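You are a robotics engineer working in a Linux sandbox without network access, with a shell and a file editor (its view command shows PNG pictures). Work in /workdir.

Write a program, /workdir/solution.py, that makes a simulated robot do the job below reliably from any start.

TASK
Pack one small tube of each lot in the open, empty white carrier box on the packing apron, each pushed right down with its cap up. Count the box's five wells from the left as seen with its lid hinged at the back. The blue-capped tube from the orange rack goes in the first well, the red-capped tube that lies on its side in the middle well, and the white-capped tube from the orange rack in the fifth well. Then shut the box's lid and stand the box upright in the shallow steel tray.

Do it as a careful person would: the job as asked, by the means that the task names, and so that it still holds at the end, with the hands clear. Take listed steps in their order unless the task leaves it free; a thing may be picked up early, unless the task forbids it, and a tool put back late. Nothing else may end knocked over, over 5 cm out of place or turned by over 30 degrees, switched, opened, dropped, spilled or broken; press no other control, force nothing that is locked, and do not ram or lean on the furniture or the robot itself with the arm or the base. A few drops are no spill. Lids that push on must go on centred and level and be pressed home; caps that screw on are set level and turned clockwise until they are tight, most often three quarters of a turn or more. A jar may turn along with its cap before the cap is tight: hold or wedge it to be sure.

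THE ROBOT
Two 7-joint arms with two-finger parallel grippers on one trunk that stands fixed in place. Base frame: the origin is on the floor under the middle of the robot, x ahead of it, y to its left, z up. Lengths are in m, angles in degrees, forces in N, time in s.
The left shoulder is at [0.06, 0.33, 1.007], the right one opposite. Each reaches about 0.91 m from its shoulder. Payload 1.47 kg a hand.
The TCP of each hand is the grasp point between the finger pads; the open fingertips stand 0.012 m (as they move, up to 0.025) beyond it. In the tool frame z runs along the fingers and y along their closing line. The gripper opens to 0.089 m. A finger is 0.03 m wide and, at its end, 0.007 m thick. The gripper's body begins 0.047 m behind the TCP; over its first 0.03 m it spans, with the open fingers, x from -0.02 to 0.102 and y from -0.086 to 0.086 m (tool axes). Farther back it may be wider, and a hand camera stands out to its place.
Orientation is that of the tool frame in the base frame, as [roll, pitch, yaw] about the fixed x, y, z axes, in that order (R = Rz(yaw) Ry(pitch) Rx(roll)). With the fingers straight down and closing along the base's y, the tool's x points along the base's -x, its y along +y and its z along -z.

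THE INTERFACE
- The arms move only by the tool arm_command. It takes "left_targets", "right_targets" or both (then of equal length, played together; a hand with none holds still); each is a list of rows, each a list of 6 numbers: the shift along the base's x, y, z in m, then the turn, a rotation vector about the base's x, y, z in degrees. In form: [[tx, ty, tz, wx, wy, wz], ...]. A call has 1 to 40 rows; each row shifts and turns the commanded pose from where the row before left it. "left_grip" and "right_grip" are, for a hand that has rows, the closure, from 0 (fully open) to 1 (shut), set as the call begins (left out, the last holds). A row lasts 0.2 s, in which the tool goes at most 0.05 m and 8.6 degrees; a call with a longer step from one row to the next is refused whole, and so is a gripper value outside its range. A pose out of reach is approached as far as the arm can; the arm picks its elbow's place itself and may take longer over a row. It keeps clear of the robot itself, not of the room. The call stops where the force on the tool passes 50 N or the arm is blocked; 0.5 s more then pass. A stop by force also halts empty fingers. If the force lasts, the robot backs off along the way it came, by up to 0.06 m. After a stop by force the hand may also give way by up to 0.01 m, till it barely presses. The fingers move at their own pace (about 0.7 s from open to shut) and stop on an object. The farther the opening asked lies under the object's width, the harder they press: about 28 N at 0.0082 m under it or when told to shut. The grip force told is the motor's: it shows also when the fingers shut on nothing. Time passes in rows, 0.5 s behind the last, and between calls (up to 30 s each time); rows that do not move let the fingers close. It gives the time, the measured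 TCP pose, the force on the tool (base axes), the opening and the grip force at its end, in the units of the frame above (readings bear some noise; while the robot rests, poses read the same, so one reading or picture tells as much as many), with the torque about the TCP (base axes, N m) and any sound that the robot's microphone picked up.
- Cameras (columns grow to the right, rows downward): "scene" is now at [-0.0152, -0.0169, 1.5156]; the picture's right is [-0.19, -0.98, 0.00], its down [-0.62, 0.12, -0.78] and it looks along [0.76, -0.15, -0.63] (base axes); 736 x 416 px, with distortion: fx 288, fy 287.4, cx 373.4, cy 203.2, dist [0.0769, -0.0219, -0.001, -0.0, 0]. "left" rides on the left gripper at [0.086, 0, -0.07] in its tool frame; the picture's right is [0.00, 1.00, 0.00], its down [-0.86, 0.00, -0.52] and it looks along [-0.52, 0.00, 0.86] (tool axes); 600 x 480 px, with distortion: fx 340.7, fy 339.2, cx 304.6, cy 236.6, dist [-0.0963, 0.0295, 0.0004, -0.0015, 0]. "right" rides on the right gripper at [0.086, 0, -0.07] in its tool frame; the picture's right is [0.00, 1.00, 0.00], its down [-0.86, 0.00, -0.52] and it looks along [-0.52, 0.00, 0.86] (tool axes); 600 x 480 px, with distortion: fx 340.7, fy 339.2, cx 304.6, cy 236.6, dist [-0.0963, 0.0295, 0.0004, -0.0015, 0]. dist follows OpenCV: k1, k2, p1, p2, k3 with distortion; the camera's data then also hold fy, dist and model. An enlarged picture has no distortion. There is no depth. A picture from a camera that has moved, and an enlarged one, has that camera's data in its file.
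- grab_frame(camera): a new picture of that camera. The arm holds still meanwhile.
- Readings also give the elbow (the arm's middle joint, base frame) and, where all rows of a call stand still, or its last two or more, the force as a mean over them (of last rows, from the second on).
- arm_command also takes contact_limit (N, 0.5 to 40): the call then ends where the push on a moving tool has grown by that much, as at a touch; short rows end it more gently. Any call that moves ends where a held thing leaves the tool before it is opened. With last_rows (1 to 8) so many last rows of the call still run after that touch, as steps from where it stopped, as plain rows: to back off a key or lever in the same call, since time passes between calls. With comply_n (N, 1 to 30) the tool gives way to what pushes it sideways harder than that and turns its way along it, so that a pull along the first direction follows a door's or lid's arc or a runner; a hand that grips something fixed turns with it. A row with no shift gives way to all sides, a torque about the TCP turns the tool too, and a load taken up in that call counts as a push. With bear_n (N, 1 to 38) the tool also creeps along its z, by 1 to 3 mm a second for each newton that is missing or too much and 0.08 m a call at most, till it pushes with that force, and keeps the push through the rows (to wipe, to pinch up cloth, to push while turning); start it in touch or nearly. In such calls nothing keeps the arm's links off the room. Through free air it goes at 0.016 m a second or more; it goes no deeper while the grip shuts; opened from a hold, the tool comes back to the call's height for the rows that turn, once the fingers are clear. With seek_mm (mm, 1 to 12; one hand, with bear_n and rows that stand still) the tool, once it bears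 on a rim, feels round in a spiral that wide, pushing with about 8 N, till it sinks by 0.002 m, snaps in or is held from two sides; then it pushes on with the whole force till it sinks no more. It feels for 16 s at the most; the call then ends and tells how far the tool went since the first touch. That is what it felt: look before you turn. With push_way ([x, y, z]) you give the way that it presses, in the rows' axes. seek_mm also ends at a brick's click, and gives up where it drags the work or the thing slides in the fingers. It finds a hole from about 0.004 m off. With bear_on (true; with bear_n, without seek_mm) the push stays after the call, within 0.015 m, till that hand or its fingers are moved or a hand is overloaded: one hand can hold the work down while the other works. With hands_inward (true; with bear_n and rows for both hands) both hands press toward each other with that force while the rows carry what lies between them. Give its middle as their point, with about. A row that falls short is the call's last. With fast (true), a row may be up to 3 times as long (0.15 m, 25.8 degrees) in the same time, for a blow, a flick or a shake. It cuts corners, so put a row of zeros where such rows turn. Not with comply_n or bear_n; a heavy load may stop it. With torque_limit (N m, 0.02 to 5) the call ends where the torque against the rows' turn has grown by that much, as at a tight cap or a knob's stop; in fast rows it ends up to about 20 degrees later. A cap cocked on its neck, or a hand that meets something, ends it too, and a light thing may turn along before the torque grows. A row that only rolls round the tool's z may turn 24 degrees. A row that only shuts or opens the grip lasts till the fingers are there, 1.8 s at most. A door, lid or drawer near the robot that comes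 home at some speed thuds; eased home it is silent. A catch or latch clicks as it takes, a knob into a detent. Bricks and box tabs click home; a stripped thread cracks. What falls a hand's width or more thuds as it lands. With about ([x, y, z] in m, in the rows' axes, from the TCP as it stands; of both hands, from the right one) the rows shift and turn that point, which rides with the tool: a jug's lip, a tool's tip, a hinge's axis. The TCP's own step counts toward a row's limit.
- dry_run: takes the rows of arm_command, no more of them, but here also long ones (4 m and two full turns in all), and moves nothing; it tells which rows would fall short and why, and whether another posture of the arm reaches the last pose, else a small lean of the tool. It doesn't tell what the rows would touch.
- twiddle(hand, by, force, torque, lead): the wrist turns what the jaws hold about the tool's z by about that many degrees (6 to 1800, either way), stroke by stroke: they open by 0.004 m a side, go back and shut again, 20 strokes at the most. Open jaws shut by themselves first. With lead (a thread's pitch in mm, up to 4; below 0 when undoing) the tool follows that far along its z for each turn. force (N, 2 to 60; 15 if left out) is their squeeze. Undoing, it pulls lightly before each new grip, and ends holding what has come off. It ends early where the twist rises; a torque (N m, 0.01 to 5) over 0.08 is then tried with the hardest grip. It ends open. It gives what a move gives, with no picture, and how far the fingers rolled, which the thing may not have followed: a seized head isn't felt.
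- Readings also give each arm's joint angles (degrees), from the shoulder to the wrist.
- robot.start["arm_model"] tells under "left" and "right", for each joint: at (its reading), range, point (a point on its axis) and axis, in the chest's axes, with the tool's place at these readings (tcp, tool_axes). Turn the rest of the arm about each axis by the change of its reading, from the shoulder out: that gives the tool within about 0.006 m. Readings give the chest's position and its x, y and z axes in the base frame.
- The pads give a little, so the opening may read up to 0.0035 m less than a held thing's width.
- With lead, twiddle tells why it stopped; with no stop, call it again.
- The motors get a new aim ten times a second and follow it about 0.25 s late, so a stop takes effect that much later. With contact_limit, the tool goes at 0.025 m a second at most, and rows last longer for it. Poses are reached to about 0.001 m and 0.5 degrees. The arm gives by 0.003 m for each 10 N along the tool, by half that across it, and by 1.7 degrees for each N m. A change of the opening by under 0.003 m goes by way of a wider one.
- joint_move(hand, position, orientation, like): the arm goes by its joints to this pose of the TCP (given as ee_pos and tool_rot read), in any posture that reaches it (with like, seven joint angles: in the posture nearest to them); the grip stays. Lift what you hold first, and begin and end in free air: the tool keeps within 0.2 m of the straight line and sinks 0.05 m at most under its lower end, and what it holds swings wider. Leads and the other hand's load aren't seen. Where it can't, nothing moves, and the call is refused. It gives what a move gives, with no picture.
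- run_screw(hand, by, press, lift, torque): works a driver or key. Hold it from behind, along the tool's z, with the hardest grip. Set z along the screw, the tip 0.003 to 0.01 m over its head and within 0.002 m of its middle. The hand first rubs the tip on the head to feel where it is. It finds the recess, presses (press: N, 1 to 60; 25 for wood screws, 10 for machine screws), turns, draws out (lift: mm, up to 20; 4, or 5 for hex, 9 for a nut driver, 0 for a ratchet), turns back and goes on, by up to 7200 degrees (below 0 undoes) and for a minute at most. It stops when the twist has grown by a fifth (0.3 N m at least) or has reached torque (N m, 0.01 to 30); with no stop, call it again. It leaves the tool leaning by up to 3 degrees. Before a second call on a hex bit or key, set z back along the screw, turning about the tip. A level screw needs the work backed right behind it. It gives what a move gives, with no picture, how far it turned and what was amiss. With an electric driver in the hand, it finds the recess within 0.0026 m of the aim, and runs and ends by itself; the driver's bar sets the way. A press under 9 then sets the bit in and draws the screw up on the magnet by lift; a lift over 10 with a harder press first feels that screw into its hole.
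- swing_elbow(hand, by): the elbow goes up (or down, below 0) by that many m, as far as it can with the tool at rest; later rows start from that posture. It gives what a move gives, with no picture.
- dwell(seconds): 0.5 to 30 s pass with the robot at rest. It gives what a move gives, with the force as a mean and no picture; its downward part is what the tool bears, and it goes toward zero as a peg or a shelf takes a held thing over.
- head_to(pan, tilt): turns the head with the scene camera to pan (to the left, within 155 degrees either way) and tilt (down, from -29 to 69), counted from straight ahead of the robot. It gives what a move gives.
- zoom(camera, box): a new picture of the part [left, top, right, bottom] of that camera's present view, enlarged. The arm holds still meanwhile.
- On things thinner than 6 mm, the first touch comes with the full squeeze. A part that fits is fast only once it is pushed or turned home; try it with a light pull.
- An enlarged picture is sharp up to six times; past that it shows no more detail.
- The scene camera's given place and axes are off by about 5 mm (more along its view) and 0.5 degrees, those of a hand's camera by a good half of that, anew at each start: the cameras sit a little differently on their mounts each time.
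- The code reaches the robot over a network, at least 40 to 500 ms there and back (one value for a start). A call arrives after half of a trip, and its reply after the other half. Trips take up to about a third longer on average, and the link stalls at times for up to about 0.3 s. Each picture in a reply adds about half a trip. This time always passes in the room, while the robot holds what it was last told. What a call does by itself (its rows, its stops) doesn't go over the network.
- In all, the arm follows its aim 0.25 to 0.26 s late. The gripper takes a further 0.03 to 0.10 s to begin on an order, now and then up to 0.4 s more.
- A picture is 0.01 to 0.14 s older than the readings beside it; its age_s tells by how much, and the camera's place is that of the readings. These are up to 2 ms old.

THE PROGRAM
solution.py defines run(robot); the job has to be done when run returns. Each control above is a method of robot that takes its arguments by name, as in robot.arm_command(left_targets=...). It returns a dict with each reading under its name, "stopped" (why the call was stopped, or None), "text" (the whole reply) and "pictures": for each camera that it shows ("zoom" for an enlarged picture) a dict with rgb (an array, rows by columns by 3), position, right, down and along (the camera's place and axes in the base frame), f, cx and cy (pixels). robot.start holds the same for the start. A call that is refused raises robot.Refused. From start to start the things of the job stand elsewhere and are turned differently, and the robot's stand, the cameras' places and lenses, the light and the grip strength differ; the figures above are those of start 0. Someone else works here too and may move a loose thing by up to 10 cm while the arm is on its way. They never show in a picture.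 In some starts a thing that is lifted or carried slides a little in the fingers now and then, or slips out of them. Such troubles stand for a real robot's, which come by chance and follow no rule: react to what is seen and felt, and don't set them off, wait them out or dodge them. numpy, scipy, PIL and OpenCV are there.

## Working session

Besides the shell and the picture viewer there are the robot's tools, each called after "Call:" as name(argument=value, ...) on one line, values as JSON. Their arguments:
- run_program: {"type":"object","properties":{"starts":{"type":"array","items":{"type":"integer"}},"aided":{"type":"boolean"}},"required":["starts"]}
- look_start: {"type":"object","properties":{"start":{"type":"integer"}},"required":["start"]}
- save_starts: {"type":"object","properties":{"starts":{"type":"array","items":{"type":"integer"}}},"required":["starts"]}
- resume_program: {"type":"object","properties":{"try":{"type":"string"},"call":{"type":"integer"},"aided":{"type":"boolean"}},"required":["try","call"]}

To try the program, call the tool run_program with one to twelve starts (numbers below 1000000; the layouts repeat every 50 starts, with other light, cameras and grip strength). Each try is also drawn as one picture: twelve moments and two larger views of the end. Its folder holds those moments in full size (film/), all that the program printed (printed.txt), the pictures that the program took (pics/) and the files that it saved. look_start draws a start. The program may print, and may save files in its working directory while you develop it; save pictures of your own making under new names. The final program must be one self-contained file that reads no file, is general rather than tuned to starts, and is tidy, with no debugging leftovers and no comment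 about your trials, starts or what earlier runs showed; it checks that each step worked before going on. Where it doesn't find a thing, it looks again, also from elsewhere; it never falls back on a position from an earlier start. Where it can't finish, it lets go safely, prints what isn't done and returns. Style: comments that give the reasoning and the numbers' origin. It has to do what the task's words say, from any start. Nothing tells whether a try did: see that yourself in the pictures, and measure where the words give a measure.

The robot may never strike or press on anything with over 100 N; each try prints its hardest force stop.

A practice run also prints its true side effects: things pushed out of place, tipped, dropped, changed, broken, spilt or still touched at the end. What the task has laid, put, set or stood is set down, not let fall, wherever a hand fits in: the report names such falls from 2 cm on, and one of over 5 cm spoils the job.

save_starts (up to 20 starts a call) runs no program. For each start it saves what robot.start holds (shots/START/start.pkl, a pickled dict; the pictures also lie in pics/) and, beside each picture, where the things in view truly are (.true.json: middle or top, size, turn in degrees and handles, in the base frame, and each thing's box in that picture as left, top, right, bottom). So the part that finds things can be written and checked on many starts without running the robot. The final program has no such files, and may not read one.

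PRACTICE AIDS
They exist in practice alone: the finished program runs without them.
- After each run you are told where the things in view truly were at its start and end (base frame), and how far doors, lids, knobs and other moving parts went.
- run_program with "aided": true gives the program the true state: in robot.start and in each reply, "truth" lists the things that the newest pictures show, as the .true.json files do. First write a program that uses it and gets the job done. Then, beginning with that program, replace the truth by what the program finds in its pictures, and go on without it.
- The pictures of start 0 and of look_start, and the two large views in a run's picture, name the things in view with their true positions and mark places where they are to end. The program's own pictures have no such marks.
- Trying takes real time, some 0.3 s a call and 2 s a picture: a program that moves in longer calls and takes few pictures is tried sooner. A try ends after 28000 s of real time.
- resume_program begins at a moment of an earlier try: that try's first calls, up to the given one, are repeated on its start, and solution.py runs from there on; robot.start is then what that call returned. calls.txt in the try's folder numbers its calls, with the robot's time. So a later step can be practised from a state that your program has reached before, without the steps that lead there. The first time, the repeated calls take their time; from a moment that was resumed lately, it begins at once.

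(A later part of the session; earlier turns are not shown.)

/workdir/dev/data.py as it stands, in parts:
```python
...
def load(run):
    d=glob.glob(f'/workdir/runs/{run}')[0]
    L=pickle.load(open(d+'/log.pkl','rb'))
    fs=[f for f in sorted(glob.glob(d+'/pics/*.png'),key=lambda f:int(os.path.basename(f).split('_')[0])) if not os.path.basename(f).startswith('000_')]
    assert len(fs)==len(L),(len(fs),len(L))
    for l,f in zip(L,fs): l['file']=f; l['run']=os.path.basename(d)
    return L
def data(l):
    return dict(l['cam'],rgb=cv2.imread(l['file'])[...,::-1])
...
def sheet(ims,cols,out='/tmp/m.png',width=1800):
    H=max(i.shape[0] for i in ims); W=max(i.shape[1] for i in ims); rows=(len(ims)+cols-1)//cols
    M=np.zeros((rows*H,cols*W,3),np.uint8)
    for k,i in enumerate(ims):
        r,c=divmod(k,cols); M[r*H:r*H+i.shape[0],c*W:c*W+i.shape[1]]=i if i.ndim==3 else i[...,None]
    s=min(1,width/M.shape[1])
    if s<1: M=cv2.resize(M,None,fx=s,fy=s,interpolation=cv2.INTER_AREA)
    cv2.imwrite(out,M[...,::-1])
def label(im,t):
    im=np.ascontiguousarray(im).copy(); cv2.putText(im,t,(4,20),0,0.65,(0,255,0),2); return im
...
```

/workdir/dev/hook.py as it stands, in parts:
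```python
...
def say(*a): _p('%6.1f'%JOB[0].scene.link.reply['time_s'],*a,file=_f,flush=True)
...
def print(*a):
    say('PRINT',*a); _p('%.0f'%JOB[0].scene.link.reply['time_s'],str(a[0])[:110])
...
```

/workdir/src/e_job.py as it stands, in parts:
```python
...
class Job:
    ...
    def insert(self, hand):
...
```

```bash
                nearby = [goal.at(spot + off, goal.yaw) for off in lattice((-0.01, 0.01), (-0.01, 0.01), (0, 0), step=0.02)]
                if len(goals) < 30 and self.is_free(goal, 0.035) and all(map(self.cap_grasp, nearby)):
                    goals.append((200 * np.linalg.norm(spot - tube.foot), goal))
        self.move(name, goals)

    # ---- packing

    def pick(self, name):
        """Take a tube by its cap; gives the hand that holds it."""
        for _ in range(2):
            if not self.cap_grasp(self.scene.things[name]):
                self.lay_ready(name)
        tube = self.scene.things[name]
        way = self.cap_grasp(tube)
        if not way:
            raise Trouble(f"the {name} tube cannot be taken by its cap")
        hand, k = way
        hand.fly(viewpoint(tube.crown, tube.cap_grasps(hand)[k].pose.yaw, 36, 0.22))
        # A look from above, and a last one from just over the grasp.
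        for reach, height in ((0.012, 0.04), (0.006, None)):
            tube = self.scene.confirm(name, hand, reach=reach)
            grasps = tube.cap_grasps(hand)
            if not grasps:
                raise Trouble(f"the {name} tube has turned out of reach")
            if height:
                hand.go(grasps[k].pose.moved(UP * height), width=tube.WIDTH)
        self.take(hand, tube, grasps[k])
        return hand

    def sight_bottom(self, hand, bottom):
        """Measure with both cameras where the held tube's lower end is, in the tool frame."""
        expected = hand.place(bottom)
        pictures = [self.scene.look(one, expected, 0.06) for one in (self.other(hand), hand)]
        for picture in pictures:
            picture.clear[:] = 1  # it is seen between the fingers, closer to them than their mask's margin
        sights = [(picture, arc(TCP, -UP, 0.005, picture.eye - expected)) for picture in pictures]
        # The tube can slide and swing between the pads, but hardly along their closing line.
        places = expected + lattice((-0.008, 0.008), (-0.003, 0.003), (-0.008, 0.008), step=0.001) @ hand.axes.T
        pose, share = fit(sights, search(sights, places, 0, 0, 0.001)[0][0], (0.003, 0.003, 0.003, 0))
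        if share < 0.55:
            raise Trouble("the tube does not hang from the fingers as it should")
        return (pose[:3] - hand.tcp) @ hand.axes

    def insert(self, hand):
        """Lower the held tube into its well as far as the fingers can follow, and let it slide down."""
        tube, watcher = self.load[0], self.other(hand)
        top, bottom = self.in_hand(tube.ends)

        def over(height, aside=TCP):
            """The pose with the tube upright, its bottom so high in its well, and the hand in front."""
            lean = np.degrees(np.arctan2((top - bottom)[0], (bottom - top)[2]))
            lean = np.copysign(np.clip(abs(lean), 26, 35), lean)
            at = self.box.well(tube.name, height) + self.box.axes @ aside
            return Pose(at, self.box.yaw + np.copysign(90, lean), lean, bottom)

        # The tube comes from in front of its own well, so that it cannot slip into another.
        gate = [0, -0.024, 0]
        self.carry(hand, over(0.061, gate), tube.LEVELS)
        # The other hand looks along the row of wells, across the holding hand's own view.
        view = viewpoint(self.box.well(tube.name, 0.065), self.box.yaw + 90 - 90 * watcher.side, 76, 0.25)
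        watcher.fly(view.moved(UP * 0.05 - heading(view.yaw) * 0.05), view)
        for aside in np.array([[0, 0, 0], [0, 0, 0], [1, 0, 0], [-1, 0, 0], [0, 1, 0], [0, -1, 0]]) * 0.0009:
            self.scene.confirm("box", watcher, hand, reach=0.006)
            self.loose.discard(tube.name)  # should it slip from here on, its well is the first place to look
            hand.go(over(0.060), step=0.012, point=bottom)
            bottom = self.sight_bottom(hand, bottom)
            hand.settle(over(0.056, aside), bottom)
            # The wells proper begin at the dividers, 0.035 high; steer the bottom down to there.
            for height in (0.049, 0.043, 0.039, 0.036):
                hand.shift((over(height, aside).place(bottom) - hand.place(bottom)) * [0.8, 0.8, 1])
            # Go on down till the fingertips' slanting edge is 0.001 over the front wall's rim.
            near, far = self.box.local(hand.place(np.array([[-0.015, 0, 0.025], [0.015, 0, 0.025]])))
            room = near[2] + (far[2] - near[2]) * (-0.011 - near[1]) / (far[1] - near[1]) - 0.052
            if room < 0.006:
                raise Trouble("the tube has slid too far up between the fingers")
            if not hand.shift(-UP * min(room, 0.02), 0.002, touch=3):
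                break
            # It stands on a divider. Draw it out and measure again, then feel round a little.
            hand.go(over(0.061), over(0.061, gate), step=0.012, point=bottom)
        else:
            raise Trouble(f"the {tube.name} tube does not enter its well")
        hand.release(0.021)
        del self.scene.things[tube.name]
        hand.shift(UP * 0.02 - self.box.axes[:, 1] * 0.01)
        hand.shift(UP * 0.04 - self.box.axes[:, 1] * 0.04, 0.02)
        self.park(hand)

    def press(self, hand, name):
        """See that a tube is in its well, and push it right down with a corner of the shut fingers."""
        yaw = self.box.yaw + 90 - 90 * hand.side
        hand.fly(viewpoint(self.box.crown, yaw, 35, 0.17))
        box = self.scene.confirm("box", hand)
        # It may be on the well's floor, 0.002 high, or still about where the fingers let it go.
        caps = (StandingTube(box.well(name, height), 0, name) for height in (0.002, 0.009, 0.016))
        if not any(self.scene.recognise([hand], cap, 0.003, 0)[1] > 0.7 for cap in caps):
            self.loose.add(name)
            raise Trouble(f"the {name} tube is not seen in its well")
        # Right down, the cap's top is 0.049 high. Pressing a little forward of its middle spares the lid.
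        home = Pose(box.well(name, 0.049) - box.axes[:, 1] * 0.002, yaw, 35, tip_corner(0.0))
        hand.go(home.moved(UP * 0.035), width=0.0)
        hand.settle(home.moved(UP * 0.035))
        if not hand.go(home.moved(UP * 0.005), step=0.005, touch=4):
            hand.settle(home.moved(UP * 0.005))
        for force in (3, 8):
            hand.shift(UP * (home.tcp[2] - 0.004 - hand.tcp[2]), 0.001, touch=force)
            down = hand.tcp[2] < home.tcp[2] + 0.0012
            if down:
                break
        hand.shift(UP * 0.05)
        self.park(hand)
        if not down:
            raise Trouble(f"the {name} tube does not go right down")
        self.packed.add(name)

    def shut_lid(self):
        """The left hand steadies the light box by its end, and a right finger folds the lid over."""
        holder, pusher, along = self.left, self.right, self.box.axes[:, 0]
        holder.fly(self.box.side_grasp(-1).pose.moved(UP * 0.06 - along * 0.04), width=0.045)
        box = self.scene.confirm("box", holder)
        hold = box.side_grasp(-1)
        holder.go(hold.pose.moved(UP * 0.004 - along * 0.03))
        self.take(holder, box, hold, back=-along * 0.01)

        width = 0.05  # so wide that the front finger stays clear of the box

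        def finger(back, height):
            """The pose with the rear finger's tip so far behind the wells and so high."""
            return Pose(box.place([0.013, back - width / 2, height]), box.yaw + 180, 45, tip_corner(width))

        # The finger goes down behind the lid, draws it forward and presses its front edge home.
        pusher.fly(finger(0.034, 0.11).moved(along * 0.06), finger(0.034, 0.10), width=width)
        pusher.go(finger(0.034, 0.057), step=0.01)
        pusher.settle(finger(0.034, 0.057))
        self.lid_tried = True
        for back, height in ((0.010, 0.059), (-0.003, 0.058), (-0.008, 0.054), (-0.008, 0.048)):
            touched = pusher.go(finger(back, height), step=0.002, touch=4)
        # The shut lid is 0.052 high; 0.002 more would be 5 degrees ajar.
        home = touched and box.local(pusher.place(tip_corner(width)))[2] < 0.054
        pusher.shift(UP * 0.03)
        pusher.shift(along * 0.06 + UP * 0.02, 0.02)
        holder.release(hold.width)
        holder.shift(-along * 0.04)
        holder.shift(UP * 0.06 - along * 0.03, 0.02)
        for hand in self.hands:
            self.park(hand)
        if not home:
            raise Trouble("the lid was not felt to come home")
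        self.scene.things["box"] = ShutBox(box.foot, box.yaw, "box")

    def stand_in_tray(self):
        """Move the shut box till it is seen to stand wholly on the tray's floor."""
        hand = self.right
        for _ in range(4):
            tray = self.scene.things["tray"]
            hand.fly(viewpoint(tray.foot, hand.radial(tray.foot), 35, 0.27))
            tray = self.scene.confirm("tray", hand, reach=0.015)
            if tray.contains(self.box.foot) and tray.contains(self.scene.confirm("box", hand).shape()).all():
                self.park(hand)
                return
            # Lengthwise it has the most room. If no hand reaches both box and tray, it goes by the middle.
            goals = [(0, self.box.at(tray.foot + UP * tray.FLOOR, tray.yaw + turn)) for turn in (0, 180)]
            between = [self.box.at(spot, yaw) for spot in self.spots(np.array([0.55, 0.0]))[::5] for yaw in (-90, 90)]
            goals += [(180, goal) for goal in between if self.is_free(goal, 0.03)][:6]
            self.move("box", goals)
        raise Trouble("the box does not stand wholly in the tray")

    def work(self):
        """Do what is left of the job, going by a fresh look."""
        self.scene.survey([ShutBox, Box] if self.lid_tried else [Box], self.loose)
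        if isinstance(self.box, Box):
            nearer = min(self.hands, key=lambda hand: np.linalg.norm(self.box.foot - SHOULDER[hand.name]))
            for hand in (nearer, self.other(nearer)):
                if hand is nearer or not hand.calibrated:
                    self.park(self.other(hand))
                    self.scene.study_box(hand)
                    self.stage()
            for hand in self.hands:
                self.park(hand)
            for name in WELLS:
                presser = self.left
                if name in self.loose:
                    self.stage()
                    hand = self.pick(name)
                    self.insert(hand)
                    presser = self.other(hand)
                if name not in self.packed:
                    self.press(presser, name)
            self.shut_lid()
        self.park(self.left)
        self.stand_in_tray()

    # ---- after trouble

    def put_down(self, hand):
        """Set the load down as it stood or lay: where it was taken, or on the nearest free place."""
        thing, tcp, _, grasp = self.load
        if np.linalg.norm(hand.tcp - tcp) < 0.003:
            return  # it has not been lifted
        for spot in np.vstack([np.r_[thing.foot[:2], self.scene.table], self.spots(thing.foot)]):
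            there, end = thing.at(spot, thing.yaw), grasp._replace(pose=grasp.pose.moved(spot - thing.foot))
            if self.is_free(there, 0.02) and self.fits(hand, end, there):
                # Things may no longer be where they were seen, so it goes over all and comes down by touch.
                self.carry(hand, end.pose.moved(UP * thing.LEVELS[-1]), thing.LEVELS[-1:])
                self.set_down(hand, end)
                return
        raise Trouble("there is no free place to put it down")

    def lower(self, hand):
        """Lower the load where it is till it bears on something."""
        hand.shift(-UP * 0.12, 0.003, touch=2.5)

    def withdraw(self, hand):
        """Let go and leave along the fingers, which is clear of whatever is between them."""
        hand.release(min(OPEN, hand.opening + 0.012))
        if hand.tcp[2] < self.scene.table + 0.12:
            hand.shift(-hand.axes[:, 2] * 0.05)
        self.park(hand)

    def clear_up(self):
        """Get both hands empty and out of the way, the one that is already empty first."""
        for hand in sorted(self.hands, key=lambda hand: hand.holds is not None):
            if hand.holds is not None and isinstance(self.load[0], Tube):
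                self.loose.add(self.load[0].name)
            for step in (self.put_down, self.lower):
                if hand.holds is None or attempt(step, hand):
                    break
            # The stop for a lost load can come as late as in the next call.
            any(attempt(self.withdraw, hand) for _ in range(3))

    def undone(self):
        steps = [f"the {name}-capped tube is not packed" for name in WELLS if name not in self.packed]
        if not isinstance(self.scene.things.get("box"), ShutBox):
            steps.append("the lid is not known to be shut")
        return steps + ["the box is not known to stand in the tray"]


def attempt(step, *arguments):
    """Run a step and tell whether it went through. No fault may keep the hands from letting go."""
    try:
        step(*arguments)
    except Exception as trouble:
        print(f"Trouble: {trouble}")
        return False
    return True


def run(robot):
    job = Job(robot)
    for _ in range(8):
        if attempt(job.work):
            print("Done: the three tubes are packed, and the shut box stands in the tray.")
            return
        job.clear_up()
    print("Not done: " + "; ".join(job.undone()) + ".")
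E
python3 - <<'E'
import re
s=open('/workdir/dev/hook.py').read()
s=s.replace("def print(*a): say('PRINT',*a); _p('%.0f'%JOB[0].scene.link.reply['time_s'],str(a[0])[:110])",
"""import traceback as _tb
def print(*a):
    say('PRINT',*a); _p('%.0f'%JOB[0].scene.link.reply['time_s'],str(a[0])[:110])
    e=_sys.exc_info()[1]
    if e is not None: say('   at',' > '.join(f.name for f in _tb.extract_tb(e.__traceback__) if f.name!='g'))
    if e is not None and not isinstance(e,Trouble): say(_tb.format_exc())""")
s=s.replace("names=names[:names.index('run')]","names=[n for n in names[:names.index('run')] if n not in('attempt','work')]").replace("names[::-1][1:]","names[::-1]")
s=s.replace("('move_box','pick','insert','press','shut_lid','stand_in_tray','clear_up','set_down')","('move','lay_ready','pick','insert','press','shut_lid','stand_in_tray','clear_up','put_down','lower')")
s=s.replace("if not isinstance(x,Pose)]","if isinstance(x,(str,Hand))]")
s+='''
_wrap(Job,'take',lambda s,r,h,t,g,**k:say('   took',h.name,t.name,'opening %.4f'%h.opening,'yaw %.0f lean %.0f twist %.0f'%(g.pose.yaw,g.pose.lean,h.twist(g.pose))))
_wrap(Job,'set_down',None,lambda s,h,g:say('   SET_DOWN',h.name,np.round(g.pose.tcp,3).tolist(),'yaw %.0f lean %.0f twist %.0f'%(g.pose.yaw,g.pose.lean,h.twist(g.pose)),h.reading('joint angles')))
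def _swing(s,p):
    if _sys._getframe(2).f_code.co_name=='fly': say('UNWIND',s.name,s.reading('joint angles'))
_wrap(Hand,'swing_to',None,_swing)
'''
open('/workdir/dev/hook.py','w').write(s)
E
dev/build.sh dev/hook.py; python3 -m pyflakes solution.py 2>/dev/null | head; awk 'length>130' src/*.py | wc -l
```

```text
Python 3.13.15
1506 solution.py
0
```

Call:
run_program(starts=[0,12,16,19], aided=true)

```text
start 0: the program ran to its end; ended at 563 s after 369 calls; force stops 0; side effects: none; picture: runs/015_start0/film.png
truly, at the start (base frame, m): small tube middle [0.807, -0.136, 0.846], turned -90.0 degrees; first well of the carrier box in dial pocket 4 top [0.713, 0.134, 0.822], turned 84.0 degrees; racked small tube middle [0.807, -0.058, 0.846], turned -90.0 degrees; last well of the carrier box in dial pocket 4 top [0.719, 0.194, 0.822], turned 84.0 degrees; red-capped old-lot tube middle [0.703, 0.053, 0.826], turned 0.0 degrees; middle well of the carrier box in dial pocket 4 top [0.716, 0.164, 0.822], turned 84.0 degrees; box lid middle [0.699, 0.166, 0.883], turned to 120.0 degrees (shut 0.0, open 115.0); carrier box middle [0.716, 0.164, 0.845], turned 84.0 degrees; steel tray middle [0.719, -0.347, 0.828], turned -158.0 degrees
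truly, at the end (base frame, m): small tube middle [0.745, -0.336, 0.849], turned 179.0 degrees; first well of the carrier box in dial pocket 4 top [0.746, -0.337, 0.826], turned -158.0 degrees; racked small tube middle [0.689, -0.359, 0.849], turned -177.0 degrees; last well of the carrier box in dial pocket 4 top [0.69, -0.359, 0.826], turned -158.0 degrees; red-capped old-lot tube middle [0.718, -0.348, 0.849], turned 48.0 degrees; middle well of the carrier box in dial pocket 4 top [0.718, -0.348, 0.826], turned -158.0 degrees; box lid middle [0.717, -0.346, 0.875], turned to 0.0 degrees (shut 0.0, open 115.0); carrier box middle [0.718, -0.348, 0.849], turned -158.0 degrees; steel tray middle [0.719, -0.347, 0.828], turned -158.0 degrees; print button middle [0.813, -0.515, 0.9], slid to -0.0 (shut 0.0, open 0.004); check button middle [0.846, 0.448, 0.895], slid to -0.0 (shut 0.0, open 0.004); index button middle [0.846, 0.513, 0.895], slid to -0.0 (shut 0.0, open 0.004); label printer middle [0.851, -0.485, 0.857], turned -90.0 degrees; reset button middle [0.846, 0.577, 0.895], slid to -0.0 (shut 0.0, open 0.004); printer lid middle [0.891, -0.485, 0.902], turned to -0.0 degrees (shut 0.0, open 105.0)
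truly, parts that move: box lid turns from 0 (shut) to 115 (open) degrees: 120 at the start, -0 to 120.2 on the way, 0 at the end; print button slides from 0 (shut) to 4 (open) mm: -0 at the start, -0 to -0 on the way, -0 at the end; printer lid turns from 0 (shut) to 105 (open) degrees: -0 at the start, -0 to -0 on the way, -0 at the end; box lid turns from 0 (shut) to 115 (open) degrees: 120 at the start, 120 to 120 on the way, 120 at the end; top drawer slides from 0 (shut) to 340 (open) mm: 0 at the start, 0 to 0 on the way, 0 at the end; check button slides from 0 (shut) to 4 (open) mm: -0 at the start, -0 to -0 on the way, -0 at the end; box lid turns from 0 (shut) to 115 (open) degrees: -0 at the start, -0 to -0 on the way, -0 at the end; box lid turns from 0 (shut) to 115 (open) degrees: 120 at the start, 120 to 120 on the way, 120 at the end
106 Trouble: joint_move was refused: it found no way there; nothing moved
240 Trouble: the red tube is not seen where it should be
563 Done: the three tubes are packed, and the shut box stands in the tray.

start 12: the program ran to its end; ended at 404 s after 272 calls; force stops 0; side effects: none; picture: runs/015_start12/film.png
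truly, at the start (base frame, m): small tube middle [0.757, -0.186, 0.846], turned -90.0 degrees; first well of the carrier box in dial pocket 4 top [0.689, 0.098, 0.822], turned 123.0 degrees; racked small tube middle [0.757, -0.108, 0.846], turned -90.0 degrees; last well of the carrier box in dial pocket 4 top [0.657, 0.148, 0.822], turned 123.0 degrees; red-capped old-lot tube middle [0.653, 0.003, 0.826], turned 0.0 degrees; middle well of the carrier box in dial pocket 4 top [0.673, 0.123, 0.822], turned 123.0 degrees; box lid middle [0.659, 0.114, 0.883], turned to 120.0 degrees (shut 0.0, open 115.0); carrier box middle [0.673, 0.123, 0.845], turned 123.0 degrees; steel tray middle [0.528, 0.027, 0.828], turned 162.0 degrees; print button middle [0.763, -0.565, 0.9], slid to -0.0 (shut 0.0, open 0.004); reject bin middle [0.715, -0.86, 0.855], turned -94.0 degrees
truly, at the end (base frame, m): small tube middle [0.555, 0.019, 0.849], turned 151.0 degrees; first well of the carrier box in dial pocket 4 top [0.555, 0.019, 0.826], turned 162.0 degrees; racked small tube middle [0.499, 0.037, 0.849], turned 136.0 degrees; last well of the carrier box in dial pocket 4 top [0.498, 0.037, 0.826], turned 162.0 degrees; red-capped old-lot tube middle [0.527, 0.028, 0.849], turned -118.0 degrees; middle well of the carrier box in dial pocket 4 top [0.527, 0.028, 0.826], turned 162.0 degrees; box lid middle [0.528, 0.03, 0.875], turned to 0.0 degrees (shut 0.0, open 115.0); carrier box middle [0.527, 0.028, 0.849], turned 162.0 degrees; steel tray middle [0.528, 0.027, 0.828], turned 162.0 degrees; check button middle [0.796, 0.398, 0.895], slid to -0.0 (shut 0.0, open 0.004); index button middle [0.796, 0.463, 0.895], slid to -0.0 (shut 0.0, open 0.004); print button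 middle [0.763, -0.565, 0.9], slid to -0.0 (shut 0.0, open 0.004); label printer middle [0.801, -0.535, 0.857], turned -90.0 degrees; printer lid middle [0.841, -0.535, 0.902], turned to -0.0 degrees (shut 0.0, open 105.0); tube rack middle [0.77, -0.16, 0.831], turned -90.0 degrees; feeder switch middle [0.886, 0.463, 0.901], turned to 0.0 degrees (shut 0.0, open 90.0)
truly, parts that move: box lid turns from 0 (shut) to 115 (open) degrees: 120 at the start, -0 to 120 on the way, 0 at the end; print button slides from 0 (shut) to 4 (open) mm: -0 at the start, -0 to -0 on the way, -0 at the end; top drawer slides from 0 (shut) to 340 (open) mm: 0 at the start, 0 to 0 on the way, 0 at the end; check scale tare button slides from 0 (shut) to 2 (open) mm: -0 at the start, -0 to -0 on the way, -0 at the end; check button slides from 0 (shut) to 4 (open) mm: -0 at the start, -0 to -0 on the way, -0 at the end; printer lid turns from 0 (shut) to 105 (open) degrees: -0 at the start, -0 to -0 on the way, -0 at the end; box lid turns from 0 (shut) to 115 (open) degrees: 120 at the start, 120 to 120 on the way, 120 at the end; box lid turns from 0 (shut) to 115 (open) degrees: -0 at the start, -0 to -0 on the way, -0 at the end
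403 Done: the three tubes are packed, and the shut box stands in the tray.

start 16: the program ran to its end; ended at 601 s after 379 calls; force stops 0; side effects: none; picture: runs/015_start16/film.png
truly, at the start (base frame, m): small tube middle [0.707, -0.186, 0.846], turned -90.0 degrees; first well of the carrier box in dial pocket 4 top [0.611, 0.166, 0.822], turned -99.0 degrees; racked small tube middle [0.707, -0.108, 0.846], turned -90.0 degrees; last well of the carrier box in dial pocket 4 top [0.601, 0.106, 0.822], turned -99.0 degrees; red-capped old-lot tube middle [0.603, 0.003, 0.826], turned 0.0 degrees; middle well of the carrier box in dial pocket 4 top [0.606, 0.136, 0.822], turned -99.0 degrees; box lid middle [0.623, 0.133, 0.883], turned to 120.0 degrees (shut 0.0, open 115.0); carrier box middle [0.606, 0.136, 0.845], turned -99.0 degrees; steel tray middle [0.545, -0.398, 0.828], turned 125.0 degrees; print button middle [0.713, -0.565, 0.9], slid to -0.0 (shut 0.0, open 0.004); top drawer middle [0.542, 0.14, 0.655], slid to 0.0 (shut 0.0, open 0.34)
truly, at the end (base frame, m): small tube middle [0.562, -0.425, 0.849], turned 111.0 degrees; first well of the carrier box in dial pocket 4 top [0.562, -0.424, 0.826], turned 125.0 degrees; racked small tube middle [0.527, -0.375, 0.849], turned 108.0 degrees; last well of the carrier box in dial pocket 4 top [0.527, -0.375, 0.826], turned 125.0 degrees; red-capped old-lot tube middle [0.545, -0.399, 0.849], turned -155.0 degrees; middle well of the carrier box in dial pocket 4 top [0.545, -0.4, 0.826], turned 125.0 degrees; box lid middle [0.547, -0.399, 0.875], turned to 0.0 degrees (shut 0.0, open 115.0); carrier box middle [0.545, -0.4, 0.849], turned 125.0 degrees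; steel tray middle [0.545, -0.398, 0.828], turned 125.0 degrees; check button middle [0.746, 0.398, 0.895], slid to -0.0 (shut 0.0, open 0.004); index button middle [0.746, 0.463, 0.895], slid to -0.0 (shut 0.0, open 0.004); print button middle [0.713, -0.565, 0.9], slid to -0.0 (shut 0.0, open 0.004); label printer middle [0.751, -0.535, 0.857], turned -90.0 degrees; printer lid middle [0.791, -0.535, 0.902], turned to -0.0 degrees (shut 0.0, open 105.0); gauge needle middle [0.839, 0.397, 0.895], turned to 162.0 degrees (shut 0.0, open 270.0); check scale tare button middle [0.809, -0.37, 0.839], slid to -0.0 (shut 0.0, open 0.002)
truly, parts that move: box lid turns from 0 (shut) to 115 (open) degrees: 120 at the start, -0 to 120.4 on the way, 0 at the end; print button slides from 0 (shut) to 4 (open) mm: -0 at the start, -0 to -0 on the way, -0 at the end; top drawer slides from 0 (shut) to 340 (open) mm: 0 at the start, 0 to 0 on the way, 0 at the end; index button slides from 0 (shut) to 4 (open) mm: -0 at the start, -0 to -0 on the way, -0 at the end; check scale tare button slides from 0 (shut) to 2 (open) mm: -0 at the start, -0 to -0 on the way, -0 at the end; printer lid turns from 0 (shut) to 105 (open) degrees: -0 at the start, -0 to -0 on the way, -0 at the end; check button slides from 0 (shut) to 4 (open) mm: -0 at the start, -0 to -0 on the way, -0 at the end; gauge needle turns from 0 (shut) to 270 (open) degrees: 162 at the start, 162 to 162 on the way, 162 at the end
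193 Trouble: the left hand lost what it held
305 Trouble: the red tube is not seen where it should be
600 Done: the three tubes are packed, and the shut box stands in the tray.

start 19: the program ran to its end; ended at 659 s after 585 calls; force stops 0; side effects: track1 tube on the floor; picture: runs/015_start19/film.png
truly, at the start (base frame, m): small tube middle [0.707, -0.236, 0.846], turned -90.0 degrees; first well of the carrier box in dial pocket 4 top [0.623, 0.126, 0.822], turned -115.0 degrees; racked small tube middle [0.707, -0.158, 0.846], turned -90.0 degrees; last well of the carrier box in dial pocket 4 top [0.598, 0.072, 0.822], turned -115.0 degrees; red-capped old-lot tube middle [0.603, -0.047, 0.826], turned 0.0 degrees; middle well of the carrier box in dial pocket 4 top [0.61, 0.099, 0.822], turned -115.0 degrees; box lid middle [0.625, 0.092, 0.883], turned to 120.0 degrees (shut 0.0, open 115.0); carrier box middle [0.61, 0.099, 0.845], turned -115.0 degrees; steel tray middle [0.499, -0.358, 0.828], turned 27.0 degrees; print button middle [0.713, -0.615, 0.9], slid to -0.0 (shut 0.0, open 0.004)
truly, at the end (base frame, m): first well of the carrier box in dial pocket 4 top [0.514, 0.1, 0.822], turned -90.0 degrees; racked small tube middle [0.707, -0.158, 0.846], turned -90.0 degrees; last well of the carrier box in dial pocket 4 top [0.514, 0.04, 0.822], turned -90.0 degrees; red-capped old-lot tube middle [0.603, -0.047, 0.826], turned 0.0 degrees; middle well of the carrier box in dial pocket 4 top [0.514, 0.07, 0.822], turned -90.0 degrees; box lid middle [0.531, 0.071, 0.883], turned to 119.9 degrees (shut 0.0, open 115.0); carrier box middle [0.514, 0.07, 0.845], turned -90.0 degrees; steel tray middle [0.499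, -0.358, 0.828], turned 27.0 degrees; check button middle [0.746, 0.348, 0.895], slid to -0.0 (shut 0.0, open 0.004); index button middle [0.746, 0.413, 0.895], slid to -0.0 (shut 0.0, open 0.004); reset button middle [0.746, 0.477, 0.895], slid to -0.0 (shut 0.0, open 0.004); emergency stop button middle [0.75, 0.541, 0.916], slid to 0.0 (shut 0.0, open 0.007); print button middle [0.713, -0.615, 0.9], slid to -0.0 (shut 0.0, open 0.004); tube rack middle [0.72, -0.21, 0.831], turned -90.0 degrees; feeder switch middle [0.836, 0.413, 0.901], turned to 0.0 degrees (shut 0.0, open 90.0); gauge needle middle [0.839, 0.347, 0.895], turned to 162.0 degrees (shut 0.0, open 270.0)
truly, parts that move: box lid turns from 0 (shut) to 115 (open) degrees: 120 at the start, 119.9 to 120 on the way, 119.9 at the end; print button slides from 0 (shut) to 4 (open) mm: -0 at the start, -0 to -0 on the way, -0 at the end; index button slides from 0 (shut) to 4 (open) mm: -0 at the start, -0 to -0 on the way, -0 at the end; top drawer slides from 0 (shut) to 340 (open) mm: 0 at the start, 0 to 0 on the way, -0 at the end; check scale tare button slides from 0 (shut) to 2 (open) mm: -0 at the start, -0 to -0 on the way, -0 at the end; check button slides from 0 (shut) to 4 (open) mm: -0 at the start, -0 to -0 on the way, -0 at the end; gauge needle turns from 0 (shut) to 270 (open) degrees: 162 at the start, 162 to 162 on the way, 162 at the end; printer lid turns from 0 (shut) to 105 (open) degrees: -0 at the start, -0 to -0 on the way, -0 at the end
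119 Trouble: the right hand lost what it held
173 Trouble: not found: blue tube
248 Trouble: not found: blue tube
321 Trouble: not found: blue tube
395 Trouble: not found: blue tube
478 Trouble: not found: blue tube
556 Trouble: not found: blue tube
637 Trouble: not found: blue tube
659 Not done: the blue-capped tube is not packed; the red-capped tube is not packed; the white-capped tube is not
```

```bash
cd /workdir && cat > dev/say.sh <<'E'
#!/bin/bash
# usage: say.sh RUN [from_t] [to_t]
grep -v "study_box Box" /workdir/runs/$1/say.txt | awk -v a=${2:-0} -v b=${3:-99999} '$1+0>=a && $1+0<=b' | sed 's/recognise/rec/; s/ looks True//; s/StandingTube/ST/; s/LyingTube/LT/' | cut -c1-170
E
chmod +x dev/say.sh; echo == 19; dev/say.sh 015_start19 100 135; echo == 0; dev/say.sh 015_start0 100 125;  dev/say.sh 015_start0 228 330; echo == 16; dev/say.sh 015_start16 175 400
```

```text
== 19
 100.4    #24 pick/confirm/rec ST blue [0.707, -0.236, 0.823] 0 share 1.00 n1 err [-0.26 -0.27] 90.0 tilt 0 z 0.846
 103.2    #25 pick/confirm/rec ST blue [0.707, -0.236, 0.823] 0 share 0.95 n1 err [ 0.19 -0.31] 90.0 tilt 0 z 0.846
 109.6    took right blue opening 0.0126 yaw 0 lean 30 twist -8
 109.6 INSERT right
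 118.8 STOP stopped in row 36 (right hand): the held thing left the tool; the commanded pose is now the measured one
 118.8 PRINT Trouble: the right hand lost what it held
 118.8    at attempt > work > insert > carry > go > send
 118.8 CLEAR_UP
 132.8    #28 survey/rec Rack rack [0.719, -0.209, 0.82] 90 share 0.98 n1 err [-0.73  0.63] -179.8 tilt 0 z 0.831
 132.8    #29 survey/rec Tray tray [0.5, -0.358, 0.82] 27 share 0.85 n1 err [1.07 0.41] 0.0 tilt 0 z 0.828
 132.8    #30 survey/rec Box box [0.515, 0.069, 0.82] -89 share 0.97 n1 err [ 0.92 -0.55] 0.8 tilt 0 z 0.845
 132.8    #32 survey/rec ST blue [0.707, -0.157, 0.823] 0 share 0.82 looks False n1 err [ 488.55 -288.33] -31.0 tilt 88 z 0.006
 132.8    #33 survey/rec LT blue [0.734, -0.15, 0.842] 6 share 0.33 looks False n1 err [ 516.08 -280.7 ] -24.8 tilt 88 z 0.006
 132.8    #34 survey/rec LT blue [0.727, -0.15, 0.842] 17 share 0.36 looks False n1 err [ 508.62 -281.21] -14.2 tilt 88 z 0.006
 132.8    #35 survey/rec LT blue [0.727, -0.19, 0.842] -62 share 0.32 looks False n1 err [ 509.2  -321.37] -93.2 tilt 88 z 0.006
 132.8    #36 survey/rec LT blue [0.697, -0.17, 0.842] -158 share 0.25 looks False n1 err [ 478.83 -300.65] 171.5 tilt 88 z 0.006
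 132.8    #37 survey/rec LT blue [0.599, -0.065, 0.82] 84 share 0.31 looks False n1 err [ 381.45 -196.41] 52.6 tilt 88 z 0.006
 132.8    #38 survey/rec ST blue [0.7, -0.142, 0.842] 0 share 0.70 looks False n1 err [ 482.47 -273.28] -31.0 tilt 88 z 0.006
 132.8    #39 survey/rec ST blue [0.698, -0.163, 0.842] 0 share 0.82 looks False n1 err [ 479.59 -293.76] -31.0 tilt 88 z 0.006
 132.8    #40 survey/rec ST blue [0.692, -0.249, 0.842] 0 share 0.27 looks False n1 err [ 474.36 -379.62] -31.0 tilt 88 z 0.006
 132.8    #41 survey/rec ST blue [0.717, -0.249, 0.842] 0 share 0.14 looks False n1 err [ 498.99 -379.62] -31.0 tilt 88 z 0.006
 132.8    #42 survey/rec ST blue [0.717, -0.225, 0.842] 0 share 0.23 looks False n1 err [ 498.59 -356.29] -31.0 tilt 88 z 0.006
 132.8    #43 survey/rec LT red [0.602, -0.047, 0.82] -96 share 0.76 n1 err [-1.42  0.48] -96.0 tilt 88 z 0.826
 132.8    #45 survey/rec ST white [0.707, -0.158, 0.823] 0 share 1.00 n1 err [-0.41  0.37] 90.0 tilt 0 z 0.846
== 0
 100.7 studied right table 0.8197 [-0.13 -1.77 -1.88] [ 0.03 -0.1   0.08] err [-0.55 -0.13] 0.1 tilt 0 z 0.845
 106.0 PRINT Trouble: joint_move was refused: it found no way there; nothing moved
 106.0    at attempt > work > park > swing_to > call
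 106.0 CLEAR_UP
 118.3    #26 survey/rec Rack rack [0.818, -0.11, 0.82] -90 share 0.98 n1 err [-2.32 -0.46] -0.1 tilt 0 z 0.831
 118.3    #27 survey/rec Tray tray [0.716, -0.348, 0.82] 22 share 1.00 n1 err [-2.55 -1.05] -179.9 tilt 0 z 0.828
 118.3    #28 survey/rec Box box [0.588, 0.038, 0.82] -90 share 0.99 n1 err [-0.98 -0.57] 0.0 tilt 0 z 0.845
 118.3    #30 survey/rec ST blue [0.805, -0.137, 0.823] 0 share 1.00 n1 err [-2.21 -1.2 ] 90.0 tilt 0 z 0.846
 118.3    #31 survey/rec LT red [0.702, 0.052, 0.82] -97 share 0.88 n1 err [-1.47 -0.73] -97.0 tilt 88 z 0.826
 118.3    #33 survey/rec ST white [0.805, -0.137, 0.823] 0 share 0.80 looks False n1 err [ -1.96 -79.36] 90.0 tilt 0 z 0.846
 118.3    #34 survey/rec ST white [0.805, -0.06, 0.823] 0 share 0.82 n1 err [-2.27 -1.59] 90.0 tilt 0 z 0.846
 229.9 PICK red
 235.2    #48 pick/confirm/rec LT red [0.703, 0.053, 0.82] -96 share 0.93 n1 err [-0.44 -0.08] -95.9 tilt 88 z 0.826
 239.5    #49 pick/confirm/rec LT red [0.71, 0.058, 0.82] -82 share 0.00 looks False n1 err [ 21.56 -64.58] 100.8 tilt 88 z 0.826
 239.5 PRINT Trouble: the red tube is not seen where it should be
 239.5    at attempt > work > pick > confirm
 239.5 CLEAR_UP
 257.1    #52 survey/rec Rack rack [0.818, -0.111, 0.82] -90 share 0.86 n1 err [-2.02  0.12] -0.1 tilt 0 z 0.831
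 257.1    #53 survey/rec Tray tray [0.717, -0.348, 0.82] 22 share 1.00 n1 err [-2.39 -1.26] -179.9 tilt 0 z 0.828
 257.1    #54 survey/rec Box box [0.589, 0.038, 0.82] -90 share 1.00 n1 err [-0.29 -0.78] 0.3 tilt 0 z 0.845
 257.1    #55 survey/rec LT red [0.688, 0.123, 0.82] -94 share 0.76 n1 err [-0.34 -0.08] 88.6 tilt 88 z 0.826
 257.1    #57 survey/rec ST white [0.804, -0.06, 0.823] 0 share 0.82 n1 err [-2.58 -1.35] 90.0 tilt 0 z 0.846
 290.8 studied left table 0.8197 [-1.62 -1.33 -3.96] [ 0.11 -0.26  0.07] err [-0.04 -0.33] 0.1 tilt 0 z 0.845
 301.1 PICK red
 305.4    #63 pick/confirm/rec LT red [0.688, 0.123, 0.82] -94 share 0.82 n1 err [-0.14  0.38] 89.2 tilt 88 z 0.826
 309.2    #64 pick/confirm/rec LT red [0.688, 0.123, 0.82] -95 share 0.72 n1 err [-0.03  0.32] 88.5 tilt 88 z 0.826
 316.0    touch left take z 0.8454 [0.2, -0.2, 0.0]
 318.2    took left red opening 0.0127 yaw -95 lean 60 twist -79
 318.2 INSERT left
== 16
 178.2    #32 pick/confirm/rec LT red [0.603, 0.003, 0.821] -96 share 0.88 n1 err [-0.1   0.32] -96.1 tilt 88 z 0.826
 185.6    touch left take z 0.8456 [0.2, -0.1, 0.0]
 187.8    took left red opening 0.0124 yaw -96 lean 60 twist -68
 187.8 INSERT left
 192.8 STOP stopped in row 13 (left hand): the held thing left the tool; the commanded pose is now the measured one
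 192.8 PRINT Trouble: the left hand lost what it held
 192.8    at attempt > work > insert > carry > go > send
 192.8 CLEAR_UP
 208.4    #35 survey/rec Rack rack [0.72, -0.161, 0.821] -90 share 0.91 n1 err [-0.13 -1.12] -0.1 tilt 0 z 0.831
 208.4    #36 survey/rec Tray tray [0.541, -0.4, 0.821] -55 share 1.00 n1 err [-3.61 -1.71] -180.0 tilt 0 z 0.828
 208.4    #37 survey/rec Box box [0.512, 0.01, 0.821] -90 share 0.94 n1 err [ 1.23 -0.11] -0.2 tilt 0 z 0.845
 208.4    #38 survey/rec LT red [0.589, -0.042, 0.821] -119 share 0.76 n1 err [ 0.47 -0.1 ] -94.7 tilt 88 z 0.826
 208.4    #40 survey/rec ST white [0.708, -0.109, 0.824] 0 share 1.00 n1 err [ 0.83 -0.99] 90.0 tilt 0 z 0.846
 241.3 studied left table 0.8206 [-1.73 -2.24  1.08] [0.11 0.02 0.05] err [ 0.4  -0.29] 0.1 tilt 0 z 0.845
 241.3 MOVE box
 251.1    #46 stage/move/confirm/rec Box box [0.512, 0.01, 0.821] -90 share 0.79 n1 err [0.64 0.03] 0.2 tilt 0 z 0.845
 257.9    took left box opening 0.0793 yaw 0 lean 0 twist 36
 261.1    SET_DOWN left [0.577, 0.05, 0.868] yaw 0 lean 0 twist 28 [64.8, 36.3, -46.0, 94.1, 28.9, 62.3, 10.6]
 262.9    touch left set_down z 0.8680 [-0.7, 0.4, 0.5]
 266.5    #47 stage/move/confirm/rec Box box [0.581, 0.05, 0.821] -90 share 0.79 n1 err [ 0.23 -0.24] 0.1 tilt 0 z 0.845
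 271.0 PICK red
 271.0 LAY_READY red
 271.0 MOVE red
 277.0    #48 pick/lay_ready/move/confirm/rec LT red [0.588, -0.042, 0.821] -119 share 0.76 n1 err [-0.66 -0.04] -94.6 tilt 88 z 0.826
 285.2    touch left take z 0.8449 [0.3, -1.0, 0.9]
 287.4    took left red opening 0.0100 yaw -119 lean 0 twist -83
 297.2    SET_DOWN left [0.551, -0.043, 0.845] yaw 90 lean 0 twist 127 [58.1, 36.3, -27.7, 85.8, 18.0, 62.4, 116.4]
 301.4    touch left set_down z 0.8458 [-0.1, 0.5, 0.4]
 305.0    #49 pick/lay_ready/move/confirm/rec LT red [0.551, -0.051, 0.821] 90 share 0.76 looks False n1 err [-0.22 -0.68] -95.8 tilt 88 z 0.826
 305.0 PRINT Trouble: the red tube is not seen where it should be
 305.0    at attempt > work > pick > lay_ready > move > confirm
 305.0 CLEAR_UP
 322.1    #52 survey/rec Rack rack [0.72, -0.161, 0.821] -90 share 0.95 n1 err [ 0.1  -1.13] -0.0 tilt 0 z 0.831
 322.1    #53 survey/rec Tray tray [0.543, -0.398, 0.821] -55 share 0.98 n1 err [-1.66 -0.44] -179.9 tilt 0 z 0.828
 322.1    #54 survey/rec Box box [0.581, 0.049, 0.821] -90 share 0.99 n1 err [ 0.06 -1.4 ] 0.0 tilt 0 z 0.845
 322.1    #55 survey/rec LT red [0.551, -0.052, 0.821] 90 share 0.74 n1 err [-0.28 -1.94] -96.1 tilt 88 z 0.826
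 322.1    #56 survey/rec LT red [0.552, -0.05, 0.821] 90 share 0.87 n1 err [ 0.62 -0.5 ] -96.5 tilt 88 z 0.826
 322.1    #58 survey/rec ST white [0.708, -0.109, 0.824] 0 share 1.00 n1 err [ 0.71 -0.88] 90.0 tilt 0 z 0.846
 356.2 studied left table 0.8206 [-1.36 -2.4   1.4 ] [ 0.09 -0.11 -0.03] err [ 0.36 -0.35] 0.1 tilt 0 z 0.845
 365.5 PICK red
 369.8    #64 pick/confirm/rec LT red [0.551, -0.051, 0.821] 89 share 0.92 n1 err [ 0.29 -0.94] -96.5 tilt 88 z 0.826
 373.5    #65 pick/confirm/rec LT red [0.551, -0.051, 0.821] 90 share 0.89 n1 err [ 0.06 -0.98] -96.5 tilt 88 z 0.826
 380.3    touch right take z 0.8453 [0.3, 0.1, 0.9]
 382.5    took right red opening 0.0125 yaw 90 lean 60 twist 63
 382.5 INSERT right
 394.8    #67 insert/confirm/rec Box box [0.581, 0.05, 0.821] -90 share 0.93 n2 err [ 0.13 -0.19] 0.1 tilt 0 z 0.845
 398.9 bottom [ 8.   -0.36 56.89] change [-0.48  0.16  0.86]
```

```bash
cd /workdir && ls runs/015_start19/film | head -20; sed -n 88,104p runs/015_start19/calls.txt; python3 - <<'E'
import sys; sys.path.insert(0,'dev')
from data import *
L=load('015_start16'); A=load('015_start19')
ims=[label(data(L[i])['rgb'],f'16 #{i}') for i in (33,34,48,49)]+[label(data(A[i])['rgb'],f'19 #{i}') for i in (26,27)]
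sheet(ims,3)
print(A[26]['T']['small tube'])
E
```

```text
00_0s.png
01_24s.png
02_66s.png
03_94s.png
04_126s.png
05_157s.png
06_217s.png
07_270s.png
08_335s.png
09_416s.png
10_572s.png
11_659s.png
88 130.1 s arm_command
89 131.7 s joint_move
90 132.8 s dwell
91 132.9 s grab_frame
92 133.1 s grab_frame
93 135.0 s zoom
94 136.1 s zoom
95 137.4 s zoom
96 138.0 s zoom
97 138.3 s zoom
98 140.6 s zoom
99 141.4 s zoom
100 142.2 s zoom
101 143.2 s zoom
102 144.0 s zoom
103 145.0 s zoom
104 145.3 s zoom
{'name': 'small tube', 'centre': [0.218, 0.131, 0.006], 'size': [0.013, 0.013, 0.047], 'yaw': 31.0, 'tilt': 88, 'foot_top_z': [-0.003, 0.015]}
```

View /tmp/m.png

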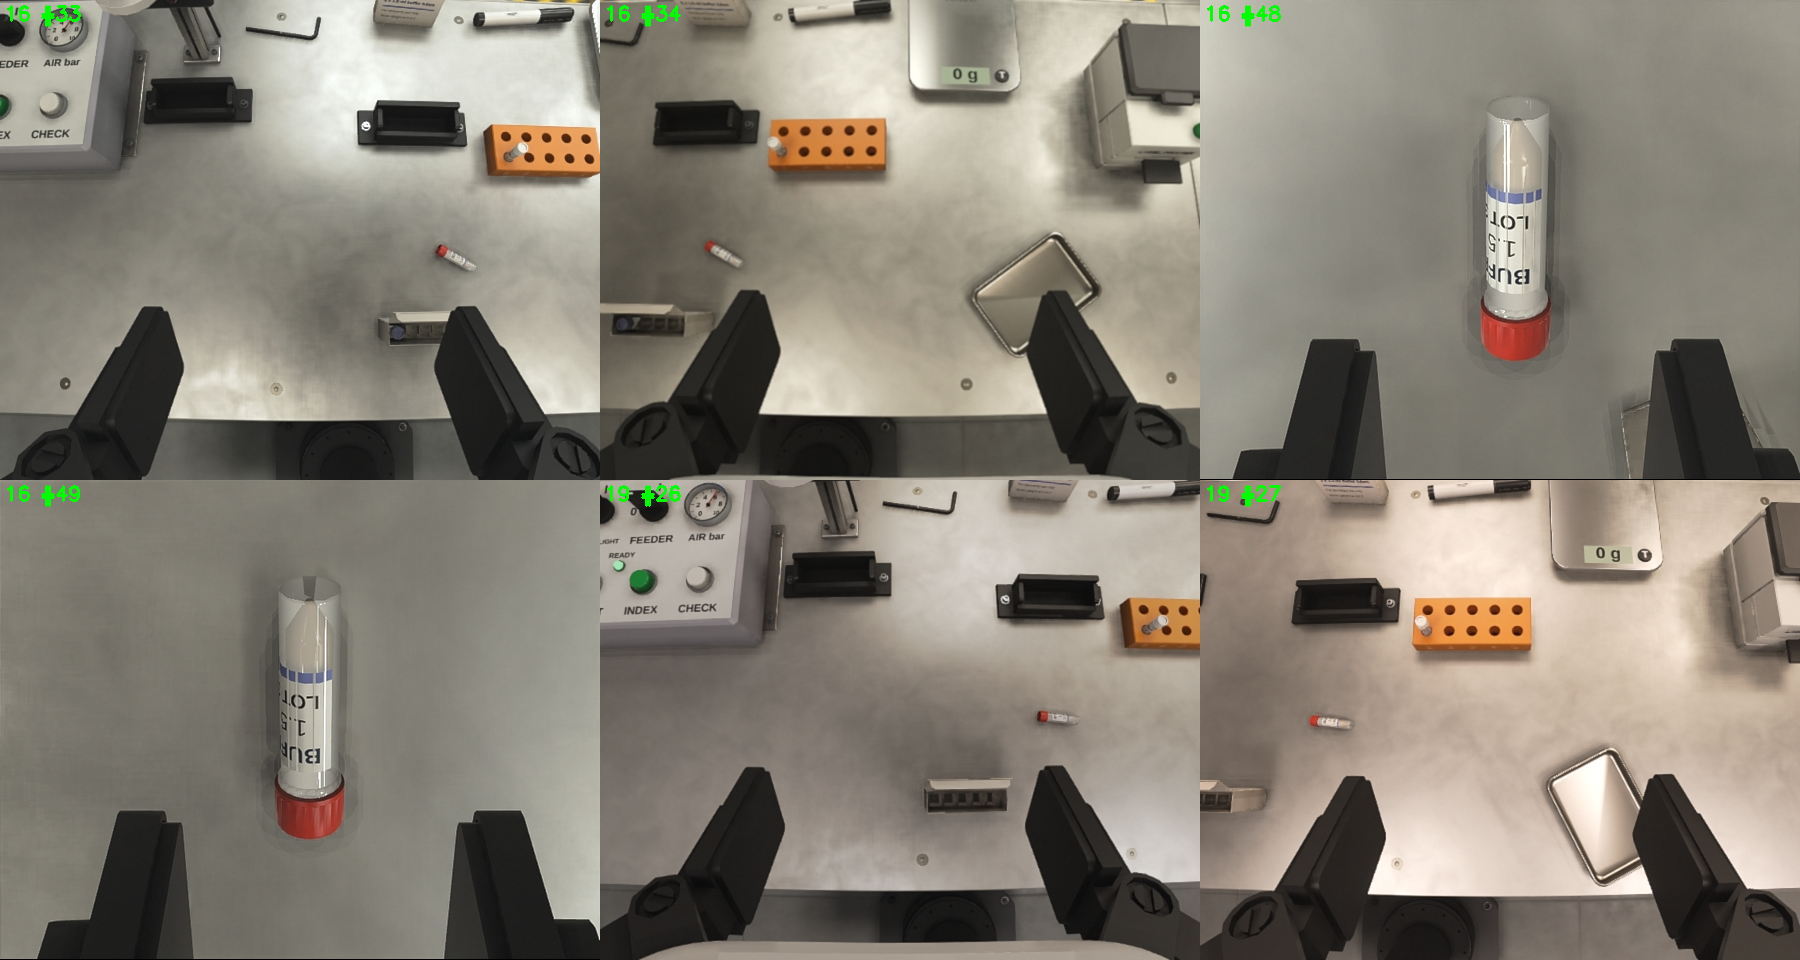

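```bash
cd /workdir && awk '$2>108 && $2<122' runs/015_start19/calls.txt; awk '$2>187 && $2<195' runs/015_start16/calls.txt; cat > solution.py <<'E'
def run(robot):
    r=robot.start
    def show(r):
        for t in r.get('truth') or []:
            if t['name'] in('small tube','red-capped old-lot tube'): print(r.get('time_s'),t['name'][:5],t['centre'],t['yaw'],t['tilt'])
    print(r['text'][:200]); print(r['right_ee_pos'],r['right_tool_rot'],r['left_ee_pos'],r['left_tool_rot'],r['right_opening'],r['left_opening']); show(r)
    for k in range(5):
        for c in('right','left') if k<2 else ('right',):
            r=robot.grab_frame(camera=c); show(r)
E
```

```text
77 108.2 s arm_command
78 109.6 s arm_command
79 110.8 s arm_command
80 118.8 s arm_command
81 119.6 s arm_command
82 120.7 s arm_command
122 187.8 s arm_command
123 189.4 s arm_command
124 192.8 s arm_command
125 193.9 s arm_command
```

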